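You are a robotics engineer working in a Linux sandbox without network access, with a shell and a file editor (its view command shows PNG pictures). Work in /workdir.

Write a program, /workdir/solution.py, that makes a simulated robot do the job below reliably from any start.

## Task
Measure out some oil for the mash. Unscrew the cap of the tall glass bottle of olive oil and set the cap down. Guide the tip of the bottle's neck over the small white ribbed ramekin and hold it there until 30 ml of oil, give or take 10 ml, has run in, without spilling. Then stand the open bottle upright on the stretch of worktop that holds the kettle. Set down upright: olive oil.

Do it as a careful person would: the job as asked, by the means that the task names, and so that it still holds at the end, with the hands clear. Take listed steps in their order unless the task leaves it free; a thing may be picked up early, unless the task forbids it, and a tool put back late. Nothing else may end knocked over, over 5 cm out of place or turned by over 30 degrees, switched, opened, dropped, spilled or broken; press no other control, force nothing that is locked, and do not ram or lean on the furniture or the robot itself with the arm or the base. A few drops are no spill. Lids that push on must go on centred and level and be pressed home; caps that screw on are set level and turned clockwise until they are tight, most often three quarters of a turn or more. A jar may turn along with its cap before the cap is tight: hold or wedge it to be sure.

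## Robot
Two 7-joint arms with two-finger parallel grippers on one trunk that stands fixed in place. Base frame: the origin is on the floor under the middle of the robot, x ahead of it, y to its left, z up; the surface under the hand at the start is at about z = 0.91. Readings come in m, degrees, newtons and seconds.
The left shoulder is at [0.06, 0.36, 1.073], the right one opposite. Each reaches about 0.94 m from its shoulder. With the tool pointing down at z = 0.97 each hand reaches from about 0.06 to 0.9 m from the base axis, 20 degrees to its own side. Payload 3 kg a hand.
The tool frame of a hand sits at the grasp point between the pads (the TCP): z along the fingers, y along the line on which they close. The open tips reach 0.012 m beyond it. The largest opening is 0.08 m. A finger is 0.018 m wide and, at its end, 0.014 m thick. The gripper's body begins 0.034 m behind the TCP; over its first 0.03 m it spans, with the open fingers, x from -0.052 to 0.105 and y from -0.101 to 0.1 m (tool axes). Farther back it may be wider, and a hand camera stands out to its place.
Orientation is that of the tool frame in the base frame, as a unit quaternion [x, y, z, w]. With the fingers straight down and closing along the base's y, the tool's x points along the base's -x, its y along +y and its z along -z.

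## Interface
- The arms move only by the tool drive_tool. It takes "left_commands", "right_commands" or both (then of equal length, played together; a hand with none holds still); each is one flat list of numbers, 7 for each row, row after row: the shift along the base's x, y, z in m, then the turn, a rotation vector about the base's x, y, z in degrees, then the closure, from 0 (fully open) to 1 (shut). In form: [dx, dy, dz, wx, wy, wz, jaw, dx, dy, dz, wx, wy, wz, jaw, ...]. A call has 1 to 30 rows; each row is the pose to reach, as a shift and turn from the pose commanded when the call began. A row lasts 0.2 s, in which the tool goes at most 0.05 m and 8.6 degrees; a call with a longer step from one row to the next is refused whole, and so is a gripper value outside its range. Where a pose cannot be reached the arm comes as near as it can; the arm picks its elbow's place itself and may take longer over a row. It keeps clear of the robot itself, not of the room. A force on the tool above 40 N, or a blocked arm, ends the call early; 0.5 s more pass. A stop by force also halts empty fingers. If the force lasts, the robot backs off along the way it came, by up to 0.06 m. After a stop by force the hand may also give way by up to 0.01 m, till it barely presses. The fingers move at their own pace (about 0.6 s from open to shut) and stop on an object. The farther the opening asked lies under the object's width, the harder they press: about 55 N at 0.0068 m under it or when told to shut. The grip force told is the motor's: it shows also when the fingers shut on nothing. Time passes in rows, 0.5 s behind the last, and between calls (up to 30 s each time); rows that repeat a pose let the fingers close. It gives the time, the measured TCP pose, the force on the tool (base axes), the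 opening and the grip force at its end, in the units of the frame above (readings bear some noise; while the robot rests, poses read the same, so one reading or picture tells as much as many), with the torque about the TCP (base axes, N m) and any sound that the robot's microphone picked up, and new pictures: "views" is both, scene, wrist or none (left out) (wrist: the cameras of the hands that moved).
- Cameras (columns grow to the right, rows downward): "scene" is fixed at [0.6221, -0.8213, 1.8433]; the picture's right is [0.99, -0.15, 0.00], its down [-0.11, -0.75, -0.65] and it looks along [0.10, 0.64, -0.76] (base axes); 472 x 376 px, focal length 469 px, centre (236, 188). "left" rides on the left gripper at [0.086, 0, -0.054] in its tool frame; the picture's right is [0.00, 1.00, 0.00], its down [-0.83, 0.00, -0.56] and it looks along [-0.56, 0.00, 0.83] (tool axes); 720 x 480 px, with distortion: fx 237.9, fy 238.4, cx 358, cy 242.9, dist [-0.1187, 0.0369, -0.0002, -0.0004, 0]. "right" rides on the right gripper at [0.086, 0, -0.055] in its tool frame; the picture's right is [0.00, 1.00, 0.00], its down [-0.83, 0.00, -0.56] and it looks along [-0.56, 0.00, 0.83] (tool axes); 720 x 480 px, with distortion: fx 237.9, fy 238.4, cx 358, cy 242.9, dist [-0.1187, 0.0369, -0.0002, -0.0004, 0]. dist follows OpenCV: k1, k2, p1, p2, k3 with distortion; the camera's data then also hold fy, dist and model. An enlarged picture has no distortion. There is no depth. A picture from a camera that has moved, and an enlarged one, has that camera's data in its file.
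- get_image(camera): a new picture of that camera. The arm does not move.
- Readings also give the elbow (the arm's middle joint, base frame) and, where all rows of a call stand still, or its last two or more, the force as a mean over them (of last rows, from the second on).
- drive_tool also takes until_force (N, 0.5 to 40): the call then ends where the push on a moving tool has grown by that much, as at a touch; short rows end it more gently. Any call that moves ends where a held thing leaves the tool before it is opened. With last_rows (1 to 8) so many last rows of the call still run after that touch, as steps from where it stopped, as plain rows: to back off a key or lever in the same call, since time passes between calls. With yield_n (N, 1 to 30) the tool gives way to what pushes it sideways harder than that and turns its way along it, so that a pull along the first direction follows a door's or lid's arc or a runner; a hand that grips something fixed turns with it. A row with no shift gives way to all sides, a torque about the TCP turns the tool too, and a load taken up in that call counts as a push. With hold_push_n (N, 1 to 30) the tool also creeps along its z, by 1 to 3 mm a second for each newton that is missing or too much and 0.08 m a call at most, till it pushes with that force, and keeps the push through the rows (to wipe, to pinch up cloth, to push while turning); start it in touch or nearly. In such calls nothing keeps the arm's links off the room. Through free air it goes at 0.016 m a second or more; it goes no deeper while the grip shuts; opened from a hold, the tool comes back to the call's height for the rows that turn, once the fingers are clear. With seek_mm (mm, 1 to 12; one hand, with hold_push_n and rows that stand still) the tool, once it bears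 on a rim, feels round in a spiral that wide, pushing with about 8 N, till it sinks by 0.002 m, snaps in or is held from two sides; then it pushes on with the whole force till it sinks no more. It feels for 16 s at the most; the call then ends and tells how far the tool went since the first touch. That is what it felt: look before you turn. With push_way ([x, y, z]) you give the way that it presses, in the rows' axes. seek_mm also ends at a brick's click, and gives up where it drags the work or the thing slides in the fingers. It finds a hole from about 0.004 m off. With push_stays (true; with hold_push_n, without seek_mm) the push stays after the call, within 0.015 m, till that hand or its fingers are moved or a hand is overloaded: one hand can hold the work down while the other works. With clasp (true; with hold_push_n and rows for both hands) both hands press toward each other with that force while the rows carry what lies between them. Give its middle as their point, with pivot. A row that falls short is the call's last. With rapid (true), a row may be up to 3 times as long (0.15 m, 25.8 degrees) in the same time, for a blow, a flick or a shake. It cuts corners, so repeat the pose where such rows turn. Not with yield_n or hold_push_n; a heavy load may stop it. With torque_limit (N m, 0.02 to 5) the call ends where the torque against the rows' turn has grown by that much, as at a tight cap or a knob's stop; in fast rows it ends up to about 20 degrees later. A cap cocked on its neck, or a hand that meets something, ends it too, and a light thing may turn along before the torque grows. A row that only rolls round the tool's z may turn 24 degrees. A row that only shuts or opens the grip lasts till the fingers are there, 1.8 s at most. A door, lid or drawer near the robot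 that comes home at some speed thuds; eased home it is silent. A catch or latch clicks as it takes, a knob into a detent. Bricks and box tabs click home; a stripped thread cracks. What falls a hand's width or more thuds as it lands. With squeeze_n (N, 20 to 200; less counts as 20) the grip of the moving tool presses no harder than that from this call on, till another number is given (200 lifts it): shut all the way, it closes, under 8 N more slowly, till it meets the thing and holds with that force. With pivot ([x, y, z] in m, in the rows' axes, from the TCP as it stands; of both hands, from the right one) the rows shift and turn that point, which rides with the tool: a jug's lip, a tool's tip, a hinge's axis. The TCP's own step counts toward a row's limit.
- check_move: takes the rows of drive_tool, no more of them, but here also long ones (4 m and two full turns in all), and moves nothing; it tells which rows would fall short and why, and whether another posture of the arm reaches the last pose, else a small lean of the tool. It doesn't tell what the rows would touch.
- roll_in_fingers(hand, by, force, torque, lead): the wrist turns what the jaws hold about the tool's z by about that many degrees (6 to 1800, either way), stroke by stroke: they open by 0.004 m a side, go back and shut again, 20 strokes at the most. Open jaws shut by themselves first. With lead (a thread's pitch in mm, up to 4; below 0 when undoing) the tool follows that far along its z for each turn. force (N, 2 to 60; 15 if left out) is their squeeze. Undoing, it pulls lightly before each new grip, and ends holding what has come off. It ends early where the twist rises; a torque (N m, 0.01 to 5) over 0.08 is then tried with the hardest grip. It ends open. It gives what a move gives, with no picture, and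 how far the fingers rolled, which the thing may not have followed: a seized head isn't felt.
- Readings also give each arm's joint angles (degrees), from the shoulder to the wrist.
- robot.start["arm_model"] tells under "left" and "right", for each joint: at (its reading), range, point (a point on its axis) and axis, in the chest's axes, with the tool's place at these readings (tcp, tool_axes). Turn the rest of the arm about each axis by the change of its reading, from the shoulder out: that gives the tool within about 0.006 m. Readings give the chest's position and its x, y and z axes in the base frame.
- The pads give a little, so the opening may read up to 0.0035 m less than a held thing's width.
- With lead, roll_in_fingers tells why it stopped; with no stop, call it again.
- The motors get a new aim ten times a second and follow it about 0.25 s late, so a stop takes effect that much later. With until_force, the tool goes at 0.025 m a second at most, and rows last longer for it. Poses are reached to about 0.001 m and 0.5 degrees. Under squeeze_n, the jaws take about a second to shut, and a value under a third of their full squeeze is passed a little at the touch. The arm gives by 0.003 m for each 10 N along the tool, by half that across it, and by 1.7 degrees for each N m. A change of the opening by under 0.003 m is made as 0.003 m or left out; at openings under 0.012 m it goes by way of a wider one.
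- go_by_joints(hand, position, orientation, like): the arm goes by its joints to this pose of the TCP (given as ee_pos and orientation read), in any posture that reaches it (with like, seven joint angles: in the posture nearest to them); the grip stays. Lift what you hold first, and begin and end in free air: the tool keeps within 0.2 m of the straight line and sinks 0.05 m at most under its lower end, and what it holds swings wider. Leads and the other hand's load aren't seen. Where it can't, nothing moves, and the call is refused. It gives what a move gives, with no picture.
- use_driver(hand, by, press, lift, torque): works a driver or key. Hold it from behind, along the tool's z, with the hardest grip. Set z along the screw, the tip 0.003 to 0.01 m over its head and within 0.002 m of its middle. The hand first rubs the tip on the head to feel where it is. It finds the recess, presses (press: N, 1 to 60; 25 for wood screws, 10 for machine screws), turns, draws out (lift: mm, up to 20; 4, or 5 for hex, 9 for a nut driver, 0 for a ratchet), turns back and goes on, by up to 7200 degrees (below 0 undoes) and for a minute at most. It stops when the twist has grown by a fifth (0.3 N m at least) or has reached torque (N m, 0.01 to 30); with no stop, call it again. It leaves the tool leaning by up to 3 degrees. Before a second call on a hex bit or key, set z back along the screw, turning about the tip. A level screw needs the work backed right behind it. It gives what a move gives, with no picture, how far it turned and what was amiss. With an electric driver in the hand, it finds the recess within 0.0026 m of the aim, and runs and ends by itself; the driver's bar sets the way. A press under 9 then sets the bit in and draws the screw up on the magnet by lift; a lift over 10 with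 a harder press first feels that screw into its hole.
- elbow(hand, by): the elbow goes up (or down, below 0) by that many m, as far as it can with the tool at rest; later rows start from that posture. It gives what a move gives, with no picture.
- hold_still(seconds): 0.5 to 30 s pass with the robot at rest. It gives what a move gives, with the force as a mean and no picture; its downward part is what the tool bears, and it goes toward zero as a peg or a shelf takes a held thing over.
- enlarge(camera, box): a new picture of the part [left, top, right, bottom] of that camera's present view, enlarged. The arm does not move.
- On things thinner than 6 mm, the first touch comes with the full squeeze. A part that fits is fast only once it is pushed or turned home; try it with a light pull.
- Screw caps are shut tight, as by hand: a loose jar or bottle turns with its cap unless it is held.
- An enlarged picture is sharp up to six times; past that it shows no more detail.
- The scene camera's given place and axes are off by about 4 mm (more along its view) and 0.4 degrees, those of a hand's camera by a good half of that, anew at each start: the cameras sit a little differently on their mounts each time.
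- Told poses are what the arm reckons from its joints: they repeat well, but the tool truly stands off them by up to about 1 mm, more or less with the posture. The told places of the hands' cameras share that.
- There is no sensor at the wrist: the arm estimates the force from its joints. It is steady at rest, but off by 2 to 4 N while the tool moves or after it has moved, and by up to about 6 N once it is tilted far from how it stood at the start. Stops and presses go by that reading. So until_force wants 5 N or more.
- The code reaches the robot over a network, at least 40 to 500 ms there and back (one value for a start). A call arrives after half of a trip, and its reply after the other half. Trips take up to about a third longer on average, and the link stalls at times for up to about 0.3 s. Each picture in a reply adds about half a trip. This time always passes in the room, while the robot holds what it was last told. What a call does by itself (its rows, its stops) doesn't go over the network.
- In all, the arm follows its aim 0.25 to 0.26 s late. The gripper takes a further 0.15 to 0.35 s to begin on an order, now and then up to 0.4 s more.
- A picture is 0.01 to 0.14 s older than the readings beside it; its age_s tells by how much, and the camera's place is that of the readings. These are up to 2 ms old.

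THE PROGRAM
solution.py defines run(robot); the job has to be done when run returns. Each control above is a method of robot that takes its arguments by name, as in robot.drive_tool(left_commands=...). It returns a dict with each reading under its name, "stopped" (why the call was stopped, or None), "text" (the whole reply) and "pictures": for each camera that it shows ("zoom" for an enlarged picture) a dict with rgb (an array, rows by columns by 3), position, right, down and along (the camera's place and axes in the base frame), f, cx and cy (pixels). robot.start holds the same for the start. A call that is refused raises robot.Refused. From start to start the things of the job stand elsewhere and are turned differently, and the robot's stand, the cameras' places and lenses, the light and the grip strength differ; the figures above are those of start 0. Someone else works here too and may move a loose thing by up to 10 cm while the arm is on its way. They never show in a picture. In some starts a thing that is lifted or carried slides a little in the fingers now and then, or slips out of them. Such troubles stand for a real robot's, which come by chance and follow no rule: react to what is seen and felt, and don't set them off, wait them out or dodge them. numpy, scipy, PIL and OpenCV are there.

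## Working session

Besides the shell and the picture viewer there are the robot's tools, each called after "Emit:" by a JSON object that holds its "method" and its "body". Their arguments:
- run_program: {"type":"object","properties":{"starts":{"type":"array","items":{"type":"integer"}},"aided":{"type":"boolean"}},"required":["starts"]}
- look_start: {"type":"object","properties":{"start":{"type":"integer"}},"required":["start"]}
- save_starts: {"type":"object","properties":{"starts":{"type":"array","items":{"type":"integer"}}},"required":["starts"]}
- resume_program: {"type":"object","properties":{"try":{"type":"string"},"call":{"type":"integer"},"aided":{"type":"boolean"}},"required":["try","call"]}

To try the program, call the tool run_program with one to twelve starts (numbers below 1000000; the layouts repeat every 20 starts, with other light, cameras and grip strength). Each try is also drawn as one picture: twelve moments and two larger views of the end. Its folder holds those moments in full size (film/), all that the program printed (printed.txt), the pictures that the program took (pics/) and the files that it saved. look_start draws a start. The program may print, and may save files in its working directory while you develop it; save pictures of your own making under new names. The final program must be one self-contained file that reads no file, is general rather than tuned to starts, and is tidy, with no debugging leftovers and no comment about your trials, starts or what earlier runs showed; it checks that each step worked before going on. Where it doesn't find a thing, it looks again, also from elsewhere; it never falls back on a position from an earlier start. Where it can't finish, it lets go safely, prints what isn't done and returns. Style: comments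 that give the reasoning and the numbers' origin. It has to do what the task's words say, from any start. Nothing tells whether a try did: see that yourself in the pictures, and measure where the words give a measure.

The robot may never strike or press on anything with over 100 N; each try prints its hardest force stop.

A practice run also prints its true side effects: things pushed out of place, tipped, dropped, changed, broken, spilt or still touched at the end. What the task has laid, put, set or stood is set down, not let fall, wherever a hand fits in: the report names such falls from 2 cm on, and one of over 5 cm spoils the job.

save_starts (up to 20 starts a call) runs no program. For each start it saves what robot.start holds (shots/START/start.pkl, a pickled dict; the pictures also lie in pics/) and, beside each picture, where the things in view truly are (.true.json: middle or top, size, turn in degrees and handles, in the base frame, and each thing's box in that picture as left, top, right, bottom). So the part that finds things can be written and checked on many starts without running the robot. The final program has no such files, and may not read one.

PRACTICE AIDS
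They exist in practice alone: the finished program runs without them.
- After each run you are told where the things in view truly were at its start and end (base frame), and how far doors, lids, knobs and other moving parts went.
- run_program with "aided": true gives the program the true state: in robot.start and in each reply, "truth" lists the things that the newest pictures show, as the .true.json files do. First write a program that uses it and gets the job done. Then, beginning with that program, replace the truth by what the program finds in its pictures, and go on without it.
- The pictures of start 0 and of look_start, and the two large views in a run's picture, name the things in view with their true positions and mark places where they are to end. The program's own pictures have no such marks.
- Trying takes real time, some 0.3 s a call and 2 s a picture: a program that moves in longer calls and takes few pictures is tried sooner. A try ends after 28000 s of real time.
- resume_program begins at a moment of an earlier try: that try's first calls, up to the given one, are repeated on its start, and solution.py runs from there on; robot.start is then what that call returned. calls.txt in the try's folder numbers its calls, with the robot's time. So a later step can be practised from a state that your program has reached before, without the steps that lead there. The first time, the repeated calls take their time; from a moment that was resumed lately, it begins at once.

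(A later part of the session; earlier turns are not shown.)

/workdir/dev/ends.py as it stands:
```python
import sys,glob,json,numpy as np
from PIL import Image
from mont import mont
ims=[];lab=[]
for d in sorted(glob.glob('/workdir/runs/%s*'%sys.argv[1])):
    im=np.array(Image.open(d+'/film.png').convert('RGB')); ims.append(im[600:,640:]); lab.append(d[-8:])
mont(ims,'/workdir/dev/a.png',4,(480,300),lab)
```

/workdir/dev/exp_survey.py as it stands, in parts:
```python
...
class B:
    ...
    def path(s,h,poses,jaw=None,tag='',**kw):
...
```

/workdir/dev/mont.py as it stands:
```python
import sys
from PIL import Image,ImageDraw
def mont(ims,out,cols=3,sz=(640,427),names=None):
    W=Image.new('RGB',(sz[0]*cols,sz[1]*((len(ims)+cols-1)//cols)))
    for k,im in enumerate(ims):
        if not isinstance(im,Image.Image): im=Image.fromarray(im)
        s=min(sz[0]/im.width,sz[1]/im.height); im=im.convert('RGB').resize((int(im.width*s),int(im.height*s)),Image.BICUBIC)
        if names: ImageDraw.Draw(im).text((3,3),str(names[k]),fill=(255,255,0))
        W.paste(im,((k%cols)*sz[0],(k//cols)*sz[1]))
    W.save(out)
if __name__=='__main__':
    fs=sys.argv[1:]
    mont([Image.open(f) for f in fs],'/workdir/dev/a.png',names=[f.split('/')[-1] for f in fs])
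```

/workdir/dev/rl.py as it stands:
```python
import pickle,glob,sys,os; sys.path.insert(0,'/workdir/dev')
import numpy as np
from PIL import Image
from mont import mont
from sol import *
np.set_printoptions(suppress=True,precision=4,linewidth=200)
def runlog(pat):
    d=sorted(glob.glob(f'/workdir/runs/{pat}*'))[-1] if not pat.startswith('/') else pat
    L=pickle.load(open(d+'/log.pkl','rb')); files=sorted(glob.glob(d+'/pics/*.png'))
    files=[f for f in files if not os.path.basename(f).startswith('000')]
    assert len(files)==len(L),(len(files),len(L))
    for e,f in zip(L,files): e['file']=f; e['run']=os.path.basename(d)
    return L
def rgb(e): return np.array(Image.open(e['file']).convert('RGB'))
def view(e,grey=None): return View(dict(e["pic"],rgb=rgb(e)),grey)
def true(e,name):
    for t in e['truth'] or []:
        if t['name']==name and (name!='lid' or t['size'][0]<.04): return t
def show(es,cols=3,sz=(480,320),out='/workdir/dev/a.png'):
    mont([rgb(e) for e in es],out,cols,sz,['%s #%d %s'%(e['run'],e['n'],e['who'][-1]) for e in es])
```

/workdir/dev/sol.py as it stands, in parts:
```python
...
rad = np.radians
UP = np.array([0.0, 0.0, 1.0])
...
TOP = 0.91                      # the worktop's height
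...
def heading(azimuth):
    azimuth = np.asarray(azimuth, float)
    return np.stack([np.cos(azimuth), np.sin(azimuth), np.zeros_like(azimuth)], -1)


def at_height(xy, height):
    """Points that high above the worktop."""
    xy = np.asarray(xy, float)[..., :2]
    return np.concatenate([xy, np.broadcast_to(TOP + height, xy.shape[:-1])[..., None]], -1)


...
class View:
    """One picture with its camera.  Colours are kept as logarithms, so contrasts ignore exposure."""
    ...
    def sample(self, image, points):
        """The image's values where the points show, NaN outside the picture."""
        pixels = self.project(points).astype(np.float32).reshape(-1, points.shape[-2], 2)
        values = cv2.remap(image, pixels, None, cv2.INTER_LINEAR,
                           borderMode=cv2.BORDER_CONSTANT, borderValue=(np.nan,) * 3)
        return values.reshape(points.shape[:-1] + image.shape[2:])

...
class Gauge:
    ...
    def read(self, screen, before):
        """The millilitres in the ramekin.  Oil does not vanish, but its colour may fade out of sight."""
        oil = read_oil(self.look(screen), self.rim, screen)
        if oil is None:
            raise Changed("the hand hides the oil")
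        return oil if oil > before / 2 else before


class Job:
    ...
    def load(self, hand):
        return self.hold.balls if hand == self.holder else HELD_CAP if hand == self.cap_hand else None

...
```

Emit:
{"method": "run_program", "body": {"starts": [110,111,112,113,114,115,116,117,118,119]}}

```text
start 110: the program ran to its end; ended at 271 s after 185 calls; force stops 0; side effects: none; picture: runs/037_start110/film.png
truly, at the start (base frame, m): olive oil bottle middle [0.617, -0.077, 1.054], turned 162.0 degrees; ramekin middle [0.673, 0.059, 0.933], turned 178.0 degrees; right kitchen unit worktop top [0.788, -0.099, 0.91], turned -90.0 degrees; lid middle [0.617, -0.077, 1.191], turned 162.0 degrees; tumbler middle [0.535, -0.3, 0.956], turned 180.0 degrees
truly, at the end (base frame, m): olive oil bottle middle [0.641, -0.092, 1.054], turned 167.0 degrees; ramekin middle [0.673, 0.059, 0.933], turned 178.0 degrees; right kitchen unit worktop top [0.788, -0.099, 0.91], turned -90.0 degrees
truly, parts that move: kettle lid turns from 0 (shut) to 82 (open) degrees: -0 at the start, -0 to -0 on the way, -0 at the end; kettle switch turns from 0 (shut) to 14 (open) degrees: 0 at the start, 0 to 0 on the way, 0 at the end; kitchen unit cupboard drawer slides from 0 (shut) to 475 (open) mm: 0 at the start, 0 to 0 on the way, 0 at the end; microwave door turns from 0 (shut) to 100 (open) degrees: 0 at the start, 0 to 0 on the way, 0 at the end; microwave turntable turns from 0 (shut) to 90 (open) degrees: 0 at the start, 0 to 0 on the way, 0 at the end
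Done: 28 ml of oil are in the ramekin, and the open bottle stands on the worktop.

start 111: the program ran to its end; ended at 280 s after 215 calls; force stops 0; side effects: none; picture: runs/037_start111/film.png
truly, at the start (base frame, m): olive oil bottle middle [0.59, -0.092, 1.054], turned 23.0 degrees; ramekin middle [0.736, -0.029, 0.933], turned -67.0 degrees; right kitchen unit worktop top [0.788, -0.149, 0.91], turned -90.0 degrees; lid middle [0.59, -0.092, 1.191], turned 23.0 degrees
truly, at the end (base frame, m): olive oil bottle middle [0.594, -0.073, 1.054], turned 18.0 degrees; ramekin middle [0.736, -0.029, 0.933], turned -67.0 degrees; right kitchen unit worktop top [0.788, -0.149, 0.91], turned -90.0 degrees
truly, parts that move: kettle switch turns from 0 (shut) to 14 (open) degrees: 0 at the start, 0 to 0 on the way, 0 at the end; kettle lid turns from 0 (shut) to 82 (open) degrees: -0 at the start, -0 to -0 on the way, -0 at the end; right wall cupboard cupboard door turns from 0 (shut) to 94 (open) degrees: 0 at the start, 0 to 0 on the way, 0 at the end; tap lever turns from 0 (shut) to 40 (open) degrees: -0 at the start, -0 to -0 on the way, -0 at the end; tap spout turns from 0 (shut) to 60 (open) degrees: 0 at the start, 0 to 0 on the way, 0 at the end
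Done: 29 ml of oil are in the ramekin, and the open bottle stands on the worktop.

start 112: the program ran to its end; ended at 286 s after 290 calls; force stops 0; side effects: none; picture: runs/037_start112/film.png
truly, at the start (base frame, m): olive oil bottle middle [0.657, -0.22, 1.054], turned -110.0 degrees; ramekin middle [0.628, -0.032, 0.933], turned -70.0 degrees; right kitchen unit worktop top [0.788, -0.099, 0.91], turned -90.0 degrees; lid middle [0.657, -0.22, 1.191], turned -110.0 degrees
truly, at the end (base frame, m): olive oil bottle middle [0.739, 0.06, 1.054], turned -49.0 degrees; ramekin middle [0.628, -0.032, 0.933], turned -70.0 degrees; right kitchen unit worktop top [0.788, -0.099, 0.91], turned -90.0 degrees
truly, parts that move: kettle lid turns from 0 (shut) to 82 (open) degrees: -0 at the start, -0 to -0 on the way, -0 at the end; kettle switch turns from 0 (shut) to 14 (open) degrees: 0 at the start, 0 to 0 on the way, 0 at the end; kitchen unit cupboard drawer slides from 0 (shut) to 475 (open) mm: 0 at the start, 0 to 0 on the way, 0 at the end; microwave door turns from 0 (shut) to 100 (open) degrees: 0 at the start, 0 to 0 on the way, 0 at the end; microwave power dial turns from 0 (shut) to 180 (open) degrees: 180 at the start, 180 to 180 on the way, 180 at the end; tap spout turns from 0 (shut) to 60 (open) degrees: 0 at the start, 0 to 0 on the way, 0 at the end; tap lever turns from 0 (shut) to 40 (open) degrees: -0 at the start, -0 to -0 on the way, -0 at the end
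Planning anew: the oil cannot be poured and watched from this grip.
Done: 31 ml of oil are in the ramekin, and the open bottle stands on the worktop.

start 113: the program ran to its end; ended at 306 s after 321 calls; force stops 0; side effects: none; picture: runs/037_start113/film.png
truly, at the start (base frame, m): olive oil bottle middle [0.768, -0.089, 1.054], turned -115.0 degrees; ramekin middle [0.658, -0.119, 0.933], turned -104.0 degrees; right kitchen unit worktop top [0.788, -0.199, 0.91], turned -90.0 degrees; lid middle [0.768, -0.089, 1.191], turned -115.0 degrees
truly, at the end (base frame, m): olive oil bottle middle [0.559, -0.173, 1.054], turned -74.0 degrees; ramekin middle [0.658, -0.119, 0.933], turned -104.0 degrees; right kitchen unit worktop top [0.788, -0.199, 0.91], turned -90.0 degrees
truly, parts that move: kettle lid turns from 0 (shut) to 82 (open) degrees: -0 at the start, -0 to -0 on the way, -0 at the end; kettle switch turns from 0 (shut) to 14 (open) degrees: 0 at the start, 0 to 0 on the way, 0 at the end; kitchen unit cupboard drawer slides from 0 (shut) to 475 (open) mm: 0 at the start, 0 to 0 on the way, 0 at the end; tap spout turns from 0 (shut) to 60 (open) degrees: 0 at the start, 0 to 0 on the way, 0 at the end; tap lever turns from 0 (shut) to 40 (open) degrees: -0 at the start, -0 to -0 on the way, -0 at the end
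Planning anew: the bottle now stands where there is room to work.
Done: 28 ml of oil are in the ramekin, and the open bottle stands on the worktop.

start 114: the program ran to its end; ended at 325 s after 237 calls; force stops 0; side effects: none; picture: runs/037_start114/film.png
truly, at the start (base frame, m): olive oil bottle middle [0.66, -0.126, 1.054], turned -74.0 degrees; ramekin middle [0.674, -0.263, 0.933], turned 169.0 degrees; right kitchen unit worktop top [0.788, -0.199, 0.91], turned -90.0 degrees; lid middle [0.66, -0.126, 1.191], turned -74.0 degrees
truly, at the end (base frame, m): olive oil bottle middle [0.642, -0.111, 1.054], turned -77.0 degrees; ramekin middle [0.674, -0.263, 0.933], turned 169.0 degrees; right kitchen unit worktop top [0.788, -0.199, 0.91], turned -90.0 degrees
truly, parts that move: kettle lid turns from 0 (shut) to 82 (open) degrees: -0 at the start, -0 to -0 on the way, -0 at the end; kettle switch turns from 0 (shut) to 14 (open) degrees: 0 at the start, 0 to 0 on the way, 0 at the end; kitchen unit cupboard drawer slides from 0 (shut) to 475 (open) mm: 0 at the start, 0 to 0 on the way, 0 at the end; microwave door turns from 0 (shut) to 100 (open) degrees: 0 at the start, 0 to 0 on the way, 0 at the end; microwave turntable turns from 0 (shut) to 90 (open) degrees: 0 at the start, 0 to 0 on the way, 0 at the end
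Planning anew: the bottle now stands where there is room to work.
Done: 28 ml of oil are in the ramekin, and the open bottle stands on the worktop.

start 115: the program ran to its end; ended at 212 s after 208 calls; force stops 0; side effects: none; picture: runs/037_start115/film.png
truly, at the start (base frame, m): olive oil bottle middle [0.632, -0.059, 1.054], turned 86.0 degrees; ramekin middle [0.758, 0.042, 0.933], turned 174.0 degrees; right kitchen unit worktop top [0.788, -0.149, 0.91], turned -90.0 degrees; lid middle [0.632, -0.059, 1.191], turned 86.0 degrees
truly, at the end (base frame, m): olive oil bottle middle [0.624, -0.033, 1.054], turned 120.0 degrees; ramekin middle [0.758, 0.042, 0.933], turned 174.0 degrees; right kitchen unit worktop top [0.788, -0.149, 0.91], turned -90.0 degrees
truly, parts that move: kettle lid turns from 0 (shut) to 82 (open) degrees: -0 at the start, -0 to -0 on the way, -0 at the end; kettle switch turns from 0 (shut) to 14 (open) degrees: 0 at the start, 0 to 0 on the way, 0 at the end; kitchen unit cupboard drawer slides from 0 (shut) to 475 (open) mm: 0 at the start, 0 to 0 on the way, 0 at the end; microwave door turns from 0 (shut) to 100 (open) degrees: 0 at the start, 0 to 0 on the way, 0 at the end
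Done: 27 ml of oil are in the ramekin, and the open bottle stands on the worktop.

start 116: the program ran to its end; ended at 278 s after 259 calls; force stops 0; side effects: none; picture: runs/037_start116/film.png
truly, at the start (base frame, m): olive oil bottle middle [0.75, -0.087, 1.054], turned 179.0 degrees; ramekin middle [0.61, -0.106, 0.933], turned -113.0 degrees; right kitchen unit worktop top [0.788, -0.199, 0.91], turned -90.0 degrees; lid middle [0.75, -0.087, 1.191], turned 179.0 degrees; kettle lid middle [0.898, -0.276, 1.125], turned to -0.0 degrees (shut 0.0, open 82.0); tumbler middle [0.737, -0.4, 0.956], turned 180.0 degrees
truly, at the end (base frame, m): olive oil bottle middle [0.61, -0.26, 1.054], turned -180.0 degrees; ramekin middle [0.61, -0.106, 0.933], turned -113.0 degrees; right kitchen unit worktop top [0.788, -0.199, 0.91], turned -90.0 degrees
truly, parts that move: kettle lid turns from 0 (shut) to 82 (open) degrees: -0 at the start, -0 to -0 on the way, -0 at the end; kettle switch turns from 0 (shut) to 14 (open) degrees: 0 at the start, 0 to 0 on the way, 0 at the end; kitchen unit cupboard drawer slides from 0 (shut) to 475 (open) mm: 0 at the start, 0 to 0 on the way, 0 at the end; microwave door turns from 0 (shut) to 100 (open) degrees: 0 at the start, 0 to 0 on the way, 0 at the end
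Planning anew: the bottle now stands where there is room to work.
Done: 31 ml of oil are in the ramekin, and the open bottle stands on the worktop.

start 117: the program ran to its end; ended at 320 s after 282 calls; force stops 0; side effects: none; picture: runs/037_start117/film.png
truly, at the start (base frame, m): olive oil bottle middle [0.807, -0.098, 1.054], turned -92.0 degrees; ramekin middle [0.713, -0.216, 0.933], turned 96.0 degrees; right kitchen unit worktop top [0.788, -0.199, 0.91], turned -90.0 degrees; lid middle [0.807, -0.098, 1.191], turned -92.0 degrees; kettle lid middle [0.898, -0.276, 1.125], turned to -0.0 degrees (shut 0.0, open 82.0); tumbler middle [0.69, -0.343, 0.956], turned 180.0 degrees
truly, at the end (base frame, m): olive oil bottle middle [0.628, -0.089, 1.054], turned -54.0 degrees; ramekin middle [0.713, -0.216, 0.933], turned 96.0 degrees; right kitchen unit worktop top [0.788, -0.199, 0.91], turned -90.0 degrees
truly, parts that move: kettle lid turns from 0 (shut) to 82 (open) degrees: -0 at the start, -0 to -0 on the way, -0 at the end; kitchen unit cupboard drawer slides from 0 (shut) to 475 (open) mm: 0 at the start, 0 to 0 on the way, 0 at the end; kettle switch turns from 0 (shut) to 14 (open) degrees: 0 at the start, 0 to 0 on the way, 0 at the end; tap lever turns from 0 (shut) to 40 (open) degrees: -0 at the start, -0 to -0 on the way, -0 at the end; tap spout turns from 0 (shut) to 60 (open) degrees: 0 at the start, 0 to 0 on the way, 0 at the end; microwave door turns from 0 (shut) to 100 (open) degrees: 0 at the start, 0 to 0 on the way, 0 at the end
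Planning anew: the left arm left its way: another posture.
Planning anew: the bottle now stands where there is room to work.
Planning anew: the bottle slid in the fingers.
Done: 29 ml of oil are in the ramekin, and the open bottle stands on the worktop.

start 118: the program ran to its end; ended at 401 s after 321 calls; force stops 0; side effects: none; picture: runs/037_start118/film.png
truly, at the start (base frame, m): olive oil bottle middle [0.722, -0.193, 1.054], turned 47.0 degrees; ramekin middle [0.652, 0.066, 0.933], turned -42.0 degrees; right kitchen unit worktop top [0.788, -0.149, 0.91], turned -90.0 degrees; lid middle [0.722, -0.193, 1.191], turned 47.0 degrees
truly, at the end (base frame, m): olive oil bottle middle [0.683, -0.081, 1.054], turned 11.0 degrees; ramekin middle [0.652, 0.066, 0.933], turned -42.0 degrees; right kitchen unit worktop top [0.788, -0.149, 0.91], turned -90.0 degrees
truly, parts that move: kettle lid turns from 0 (shut) to 82 (open) degrees: -0 at the start, -0 to -0 on the way, -0 at the end; kettle switch turns from 0 (shut) to 14 (open) degrees: 0 at the start, 0 to 0 on the way, 0 at the end; microwave door turns from 0 (shut) to 100 (open) degrees: 0 at the start, 0 to 0 on the way, 0 at the end; kitchen unit cupboard drawer slides from 0 (shut) to 475 (open) mm: 0 at the start, 0 to 0 on the way, 0 at the end
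Planning anew: the bottle now stands where there is room to work.
Planning anew: the bottle slid in the fingers.
Done: 33 ml of oil are in the ramekin, and the open bottle stands on the worktop.

start 119: the program ran to its end; ended at 260 s after 263 calls; force stops 0; side effects: none; picture: runs/037_start119/film.png
truly, at the start (base frame, m): olive oil bottle middle [0.646, -0.335, 1.054], turned -117.0 degrees; ramekin middle [0.645, -0.088, 0.933], turned 154.0 degrees; right kitchen unit worktop top [0.788, -0.199, 0.91], turned -90.0 degrees; lid middle [0.646, -0.335, 1.191], turned -117.0 degrees
truly, at the end (base frame, m): olive oil bottle middle [0.642, -0.242, 1.054], turned -90.0 degrees; ramekin middle [0.645, -0.088, 0.933], turned 154.0 degrees; right kitchen unit worktop top [0.788, -0.199, 0.91], turned -90.0 degrees
truly, parts that move: kettle lid turns from 0 (shut) to 82 (open) degrees: -0 at the start, -0 to -0 on the way, -0 at the end; kettle switch turns from 0 (shut) to 14 (open) degrees: 0 at the start, 0 to 0 on the way, 0 at the end; kitchen unit cupboard drawer slides from 0 (shut) to 475 (open) mm: 0 at the start, 0 to 0 on the way, 0 at the end; microwave door turns from 0 (shut) to 100 (open) degrees: 0 at the start, 0 to 0 on the way, 0 at the end; tap spout turns from 0 (shut) to 60 (open) degrees: 0 at the start, 0 to 0 on the way, 0 at the end; tap lever turns from 0 (shut) to 40 (open) degrees: -0 at the start, -0 to -0 on the way, -0 at the end
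Planning anew: the bottle now stands where there is room to work.
Done: 30 ml of oil are in the ramekin, and the open bottle stands on the worktop.
```

```bash
cd /workdir/dev; python3 ends.py 037; cp a.png b.png; python3 - <<'E'
import glob,re,numpy as np,os
from PIL import Image
from mont import mont
ims=[];lab=[]
for d in sorted(glob.glob('/workdir/runs/037*')):
    calls=[l.split() for l in open(d+'/calls.txt')]; pic=[c for c in calls if c[3] in('enlarge','get_image')]
    files=[f for f in sorted(glob.glob(d+'/pics/*.png')) if not os.path.basename(f).startswith('000')]
    assert len(files)==len(pic)
    last=max(int(c[0]) for c in calls if c[3]=='hold_still'); k=[int(c[0]) for c in pic].index(last+1)
    ims.append(np.array(Image.open(files[k]).convert('RGB'))); lab.append(d[-8:]+' '+re.findall(r'Done: (\d+ ml)',open(d+'/printed.txt').read())[0])
mont(ims,'/workdir/dev/a.png',5,(360,300),lab)
E
```

```text
(no output)
```

View /workdir/dev/b.png

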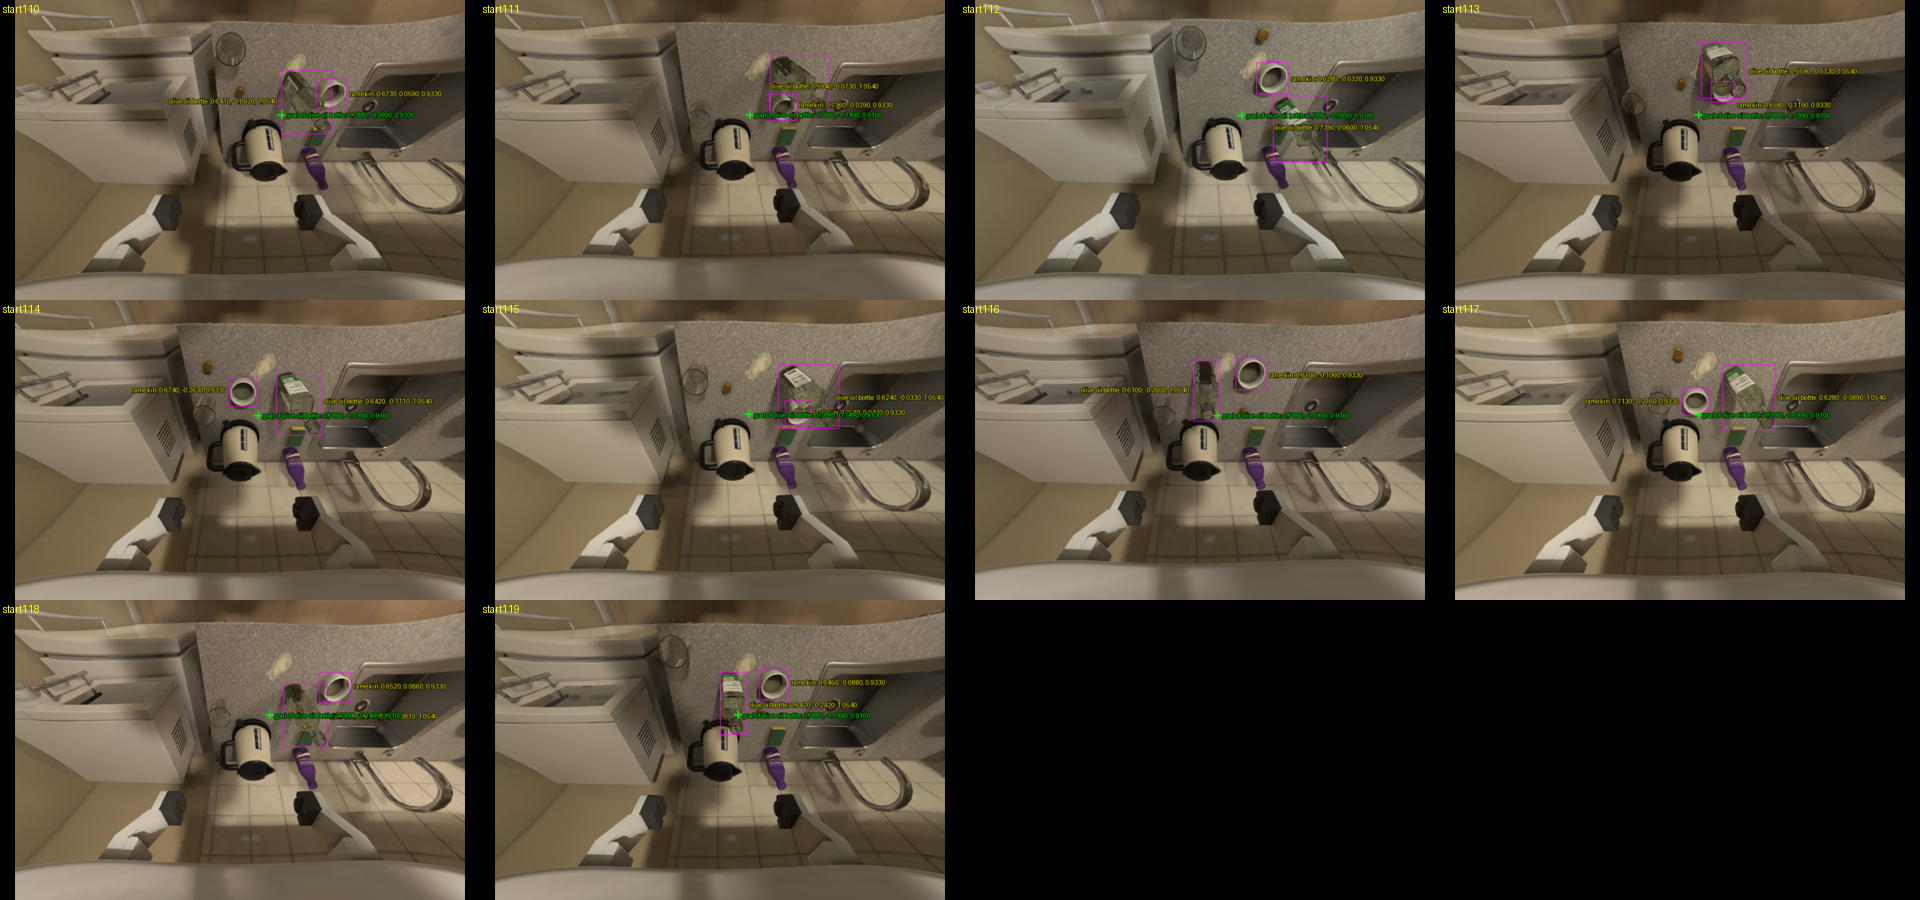

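View /workdir/dev/a.png

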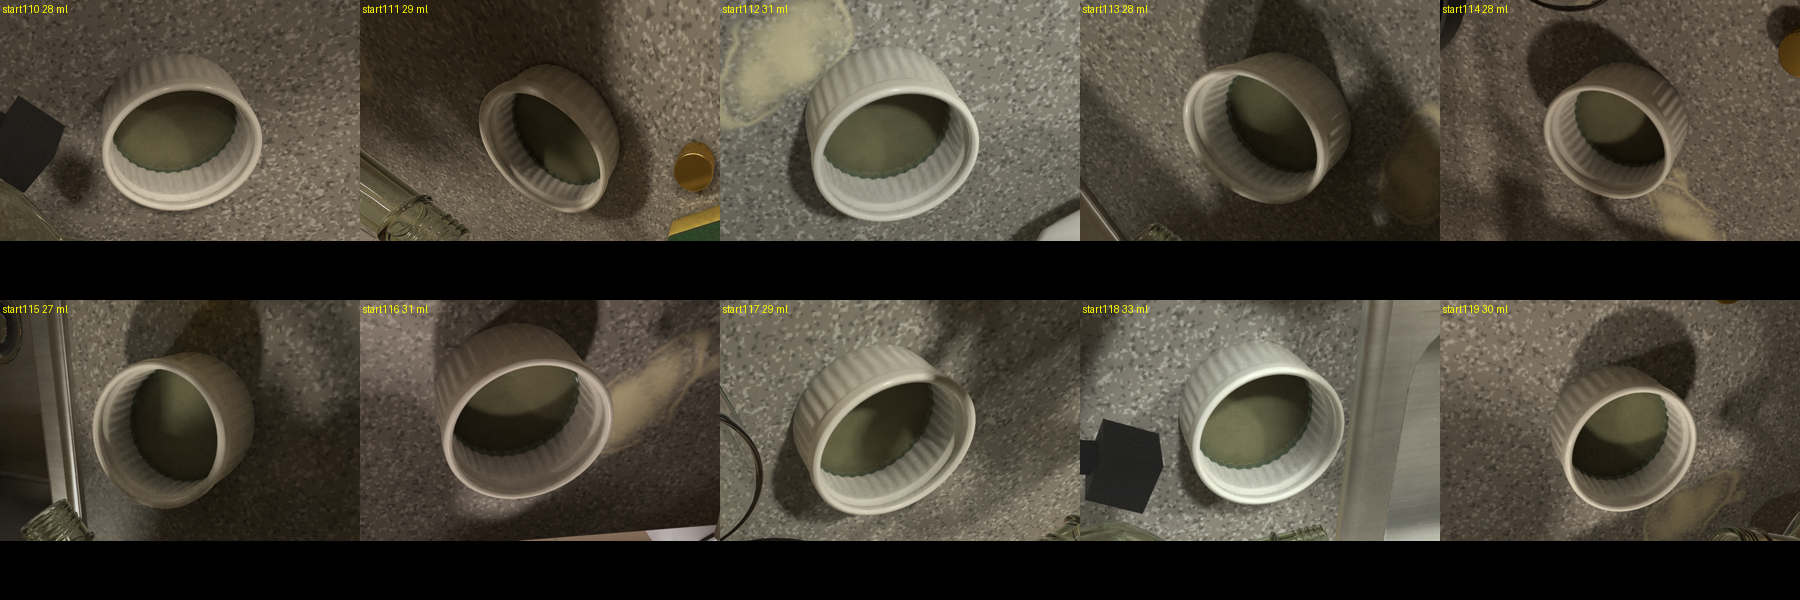

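```bash
cd /workdir/dev; cat > lev.py <<'E'
import glob,os,json,re,sys,numpy as np,cv2
from PIL import Image
from mont import mont
from sol import *
T={'037_start110':((.617,-.077,162),(.641,-.092,167)),'037_start111':((.59,-.092,23),(.594,-.073,18)),'037_start115':((.632,-.059,86),(.624,-.033,120)),'037_start112':((.657,-.22,-110),(.739,.06,-49)),
   '035_start101':((.605,-.04,-72),(.635,-.099,-66)),'035_start105':((.642,-.133,-73),(.556,.09,-71)),'035_start108':((.503,-.121,95),(.548,.038,169)),'035_start109':((.632,.14,78),(.596,-.022,102))}
ims=[];lab=[]
for r,ends in T.items():
    fs=[f for f in sorted(glob.glob(f'/workdir/runs/{r}/pics/*.png')) if not os.path.basename(f).startswith('000') and 'zoom' not in f]
    strips=[];lv=[]
    for f,(x,y,yaw) in zip((fs[0],fs[-1]),ends):
        j=json.load(open(f[:-4]+'.json')); v=View(dict(j,rgb=np.array(Image.open(f).convert('RGB'))))
        n=heading(rad(yaw)+np.arange(4)*np.pi/2); n=n[(n@(v.origin-at_height([x,y],0))).argmax()]; s=np.cross(UP,n)
        hs=np.arange(.1,0,-.00025); us=np.arange(-.02,.02,.00025)
        P=at_height([x,y],0)+.028*n+hs[:,None,None]*UP+us[None,:,None]*s
        im=np.nan_to_num(v.sample(v.rgb,P)); strips.append(np.clip(255*(im/255*1.6)**.7,0,255).astype(np.uint8))
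        L=np.median(np.nan_to_num(v.sample(v.light,P))[:,40:120],1); d=L[:-12]-L[12:]; h=hs[6:-6]; ok=(h>.03)&(h<.09); lv.append(h[ok][d[ok].argmax()])
    im=np.hstack(strips).copy()
    for k in range(0,400,40): im[k,150:170]=(255,255,0)
    for i,l in enumerate(lv): im[int((.1-l)/.00025),i*160:i*160+30]=(255,0,0)
    g=re.findall(r'Done: (\d+)',open(f'/workdir/runs/{r}/printed.txt').read())[0]
    print(r,np.round(lv,4),'drop mm %.1f'%(1e3*(lv[0]-lv[1])),'ml %.0f'%((lv[0]-lv[1])*(.056**2-(4-np.pi)*.0125**2)*1e6),'gauge',g)
    ims.append(im); lab.append(r[-8:])
for r in ('037_start116','037_start118'):
    ims.append(np.array(Image.open(f'/workdir/runs/{r}/film.png').convert('RGB'))[600:,70:570]); lab.append(r[-8:])
mont(ims,'/workdir/dev/a.png',5,(380,400),lab)
E
python3 lev.py
```

```text
037_start110 [0.061  0.0625] drop mm -1.5 ml -5 gauge 28
037_start111 [0.0627 0.062 ] drop mm 0.8 ml 2 gauge 29
037_start115 [0.0878 0.0842] drop mm 3.5 ml 11 gauge 27
037_start112 [0.048  0.0585] drop mm -10.5 ml -32 gauge 31
035_start101 [0.0878 0.0872] drop mm 0.5 ml 2 gauge 30
035_start105 [0.0872 0.087 ] drop mm 0.3 ml 1 gauge 27
035_start108 [0.0302 0.052 ] drop mm -21.8 ml -65 gauge 29
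035_start109 [0.0315 0.0302] drop mm 1.3 ml 4 gauge 30
```

View /workdir/dev/a.png

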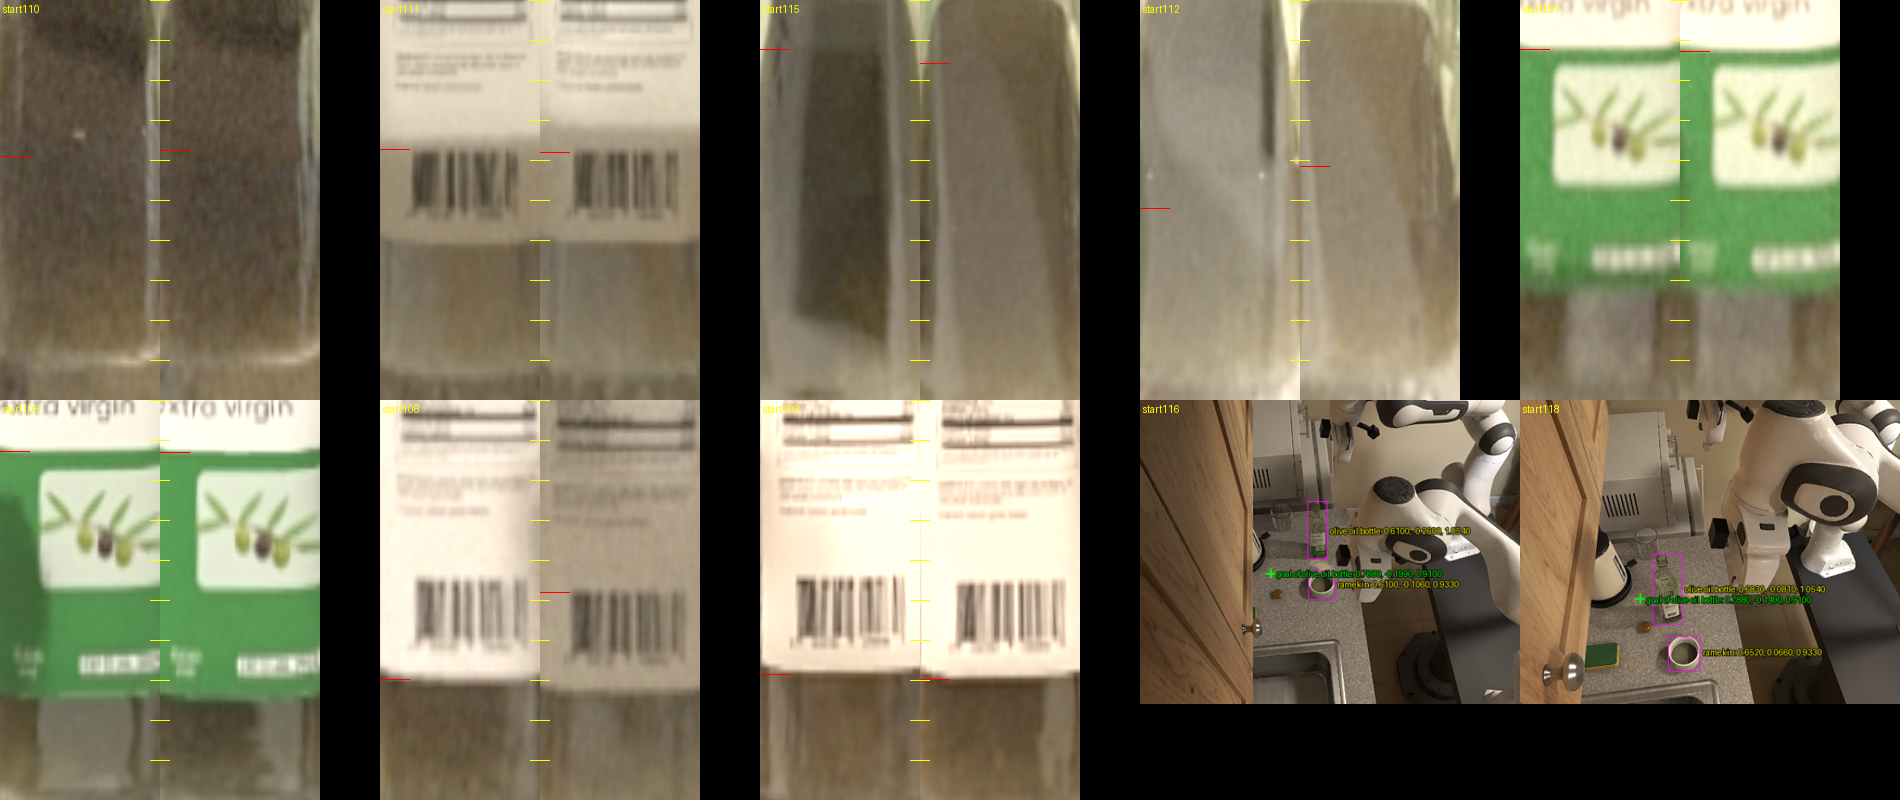

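```bash
cd /workdir/dev; cat > lev2.py <<'E'
from rl import *
import cv2
ims=[];lab=[]
for d in sorted(glob.glob('/workdir/runs/03[24]*')):
    L=runlog(d); txt=open(d+'/log.txt').read()
    es=[e for e in L if 'bottle_ahead' in e['who'] and true(e,'olive oil bottle') and e['pic']['position'][2]<TOP+.25]
    if len(es)<2 or d.endswith('56'): continue
    strips=[];lv=[]
    for e in (es[0],es[-1]):
        t=true(e,'olive oil bottle'); v=view(e); foot=at_height(t['centre'],0)
        n=heading(rad(t['yaw'])+np.arange(4)*np.pi/2); k=(n@(v.origin-foot)).argmax(); n=n[k]; s=np.cross(UP,n)
        if k%2: break
        hs=np.arange(.1,0,-.00025); us=np.arange(-.025,.025,.00025)
        P=foot-.028*n+hs[:,None,None]*UP+us[None,:,None]*s
        strips.append(np.clip(255*(np.nan_to_num(v.sample(v.rgb,P))/255*1.8)**.7,0,255).astype(np.uint8))
        G=np.median(np.nan_to_num(v.sample(v.light,P))[:,60:140],1); g=G[:-12]-G[12:]; h=hs[6:-6]; ok=(h>.03)&(h<.085); lv.append(h[ok][g[ok].argmax()])
    if len(lv)<2: continue
    im=np.hstack(strips).copy()
    for i,l in enumerate(lv): im[int((.1-l)/.00025),i*200:i*200+40]=(255,0,0)
    import re; g=re.findall(r'DEV oil ([\d.]+)',txt)[-1]
    print(d[-11:],np.round(lv,4),'drop mm %.1f'%(1e3*(lv[0]-lv[1])),'ml %.0f'%((lv[0]-lv[1])*(.056**2-(4-np.pi)*.0125**2)*1e6),'gauge',g)
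    ims.append(im); lab.append(d[-8:])
mont(ims,'/workdir/dev/a.png',5,(300,300),lab)
E
python3 lev2.py
```

```text
032_start38 [0.045  0.0312] drop mm 13.8 ml 41 gauge 29.6
032_start43 [0.0445 0.034 ] drop mm 10.5 ml 32 gauge 30.5
032_start53 [0.0575 0.0502] drop mm 7.3 ml 22 gauge 29.6
032_start73 [0.0487 0.0352] drop mm 13.5 ml 41 gauge 29.6
034_start47 [0.0585 0.05  ] drop mm 8.5 ml 26 gauge 29.2
034_start50 [0.0607 0.049 ] drop mm 11.8 ml 35 gauge 29.6
034_start55 [0.0455 0.0342] drop mm 11.3 ml 34 gauge 29.6
```

View /workdir/dev/a.png

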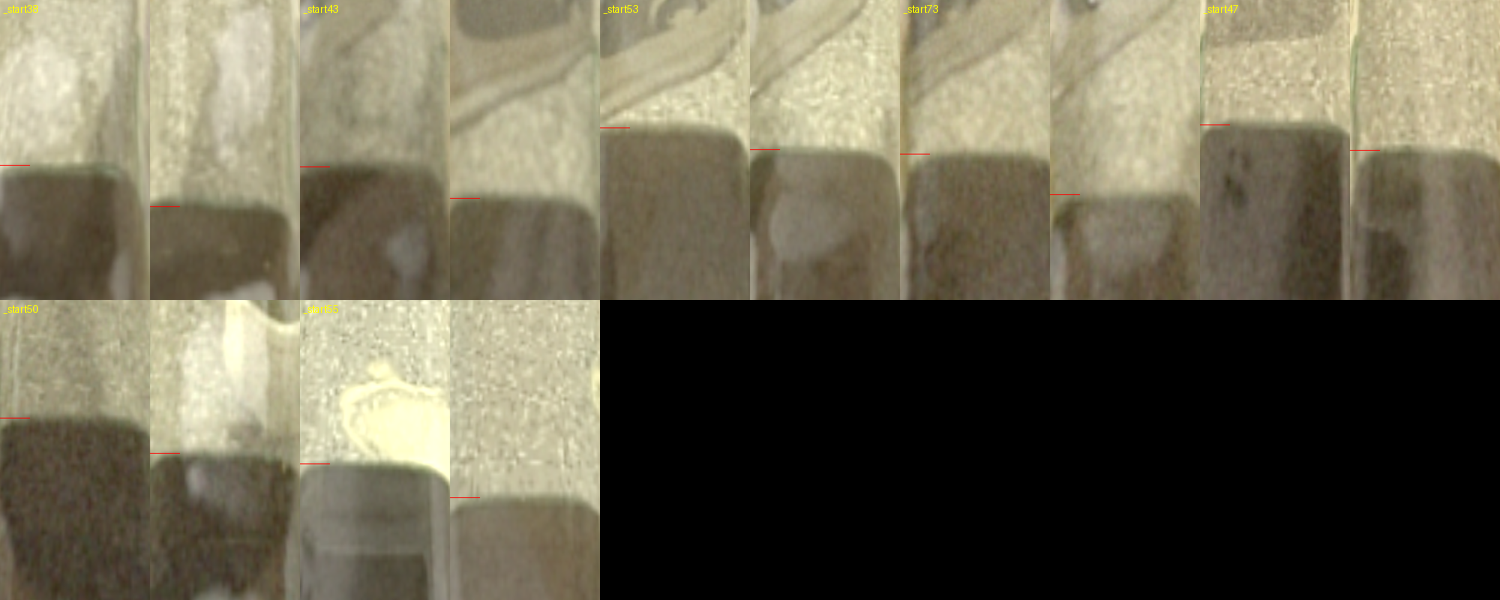

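```bash
cd /workdir && cmp solution.py dev/final_v2.py && echo same && python3 dev/lint.py; wc -l solution.py; python3 -c "import ast;ast.parse(open('solution.py').read());print('parses')"; grep -nE "open\(|pickle|truth|np\.load|imwrite|imread|DEV|inject" solution.py | head; ls -d tries/03[5-9]* 2>/dev/null | head -40; ls
```

```text
same
unused def run
1935 lines
['start["arm_model"].  All metho', 'run into # The controller sw', 'runs three times as fast as t', 'run along it.', 'runs, and by as little as 0.0', 'runs yet, the bottle turns on', 'start to goal on straight line', 'start. # A little less will do', 'starts, or goes on after a paus', 'runs, and hold until it is ti', 'runs on for about one trip. #', 'runs before 89 degrees. # it ']
1934 solution.py
parses
dev
pics
runs
shots
solution.py
start0
```

```bash
cd /workdir && grep -nE "#.*(start [0-9]|run [0-9]|trial|earlier run|try [0-9]|practice|aided)" solution.py | head; sed -n 1,80p solution.py
```

```text
"""Measure 30 ml of olive oil into the ramekin and stand the open bottle on the kettle's worktop.

One hand holds the square bottle by its flats.  The other unscrews the cap, sets it down and then
serves as the eye: it watches the oil's edge climb the ramekin's wall while the first hand rolls
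its wrist.  Every move is first played through on a model of both arms and the kitchen.

Lengths are in metres in the base frame, angles in radians unless a name or comment says degrees.
"""
from dataclasses import dataclass, replace

import cv2
import numpy as np
from scipy.ndimage import maximum_filter
from scipy.optimize import least_squares
from scipy.spatial.transform import Rotation

rad = np.radians
UP = np.array([0.0, 0.0, 1.0])
OTHER = {"left": "right", "right": "left"}

DOSE = 30.0                     # millilitres
DRIFT = 0.12                    # how far a loose thing may have been moved: 10 cm and the error of seeing

# ---- Sizes of the things, measured in pictures and with the fingers.  Heights are above the worktop. ----
TOP = 0.91                      # the worktop's height
BOTTLE_HALF = 0.031             # half the width across the flats
SHOULDER, BOTTLE_HEIGHT = 0.2, 0.288
CAP_RADIUS, CAP_HEIGHT, CAP_TOP = 0.0165, 0.02, 0.291
RAMEKIN_RADIUS, RAMEKIN_HEIGHT = 0.0445, 0.046
RAMEKIN_BORE, RAMEKIN_FLOOR = 0.0375, 0.0078    # inside: 30 ml stand 6.8 mm deep
RIM_BEAD = 0.0026               # radius of the rim's round section
TUMBLER_RADIUS, TUMBLER_HEIGHT = 0.039, 0.092

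# ---- How things are held and carried. ----
BACK_OFF = 0.07                 # from here the open finger tips are 35 mm clear of the glass
CARRY_LIFT = 0.035              # low, so that the bottle lands on its foot if it slips
POUR_HEIGHT = 0.122             # of the TCP; the rolled hand reaches 0.101 m below it
STREAM_THROW = 0.008            # the stream lands about this far beyond the middle of the mouth
CAP_GRIP_HEIGHT = 0.286         # the cap's edge then stands 3 mm out of the finger tips
CAP_LIFT = 0.045                # from that much higher the fingers, or the held cap, clear the bottle by 25 mm
ENOUGH_ROOM = 0.014             # the gap that a plan should leave: things are seen to about 5 mm


class Failed(Exception):
    """A step cannot be done; the text says why."""


class Changed(Exception):
    """The scene is no longer what the plan assumed, so the step has to be planned anew."""


# =================================================================================================
# Geometry
# =================================================================================================

def wrap(angle, period=2 * np.pi):
    return (angle + period / 2) % period - period / 2


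def unit(vectors):
    return vectors / np.linalg.norm(vectors, axis=-1, keepdims=True)


def heading(azimuth):
    azimuth = np.asarray(azimuth, float)
    return np.stack([np.cos(azimuth), np.sin(azimuth), np.zeros_like(azimuth)], -1)


def at_height(xy, height):
    """Points that high above the worktop."""
    xy = np.asarray(xy, float)[..., :2]
    return np.concatenate([xy, np.broadcast_to(TOP + height, xy.shape[:-1])[..., None]], -1)


def tool_axes(azimuth, pitch=0.0, roll=0.0):
    """Tool axes (columns) for fingers that point to that azimuth and that far below level.

    Without roll the camera is on top.  The tool's x is then the axis of a held upright bottle, so
    the roll of a level hand is the bottle's tilt.
    """
```

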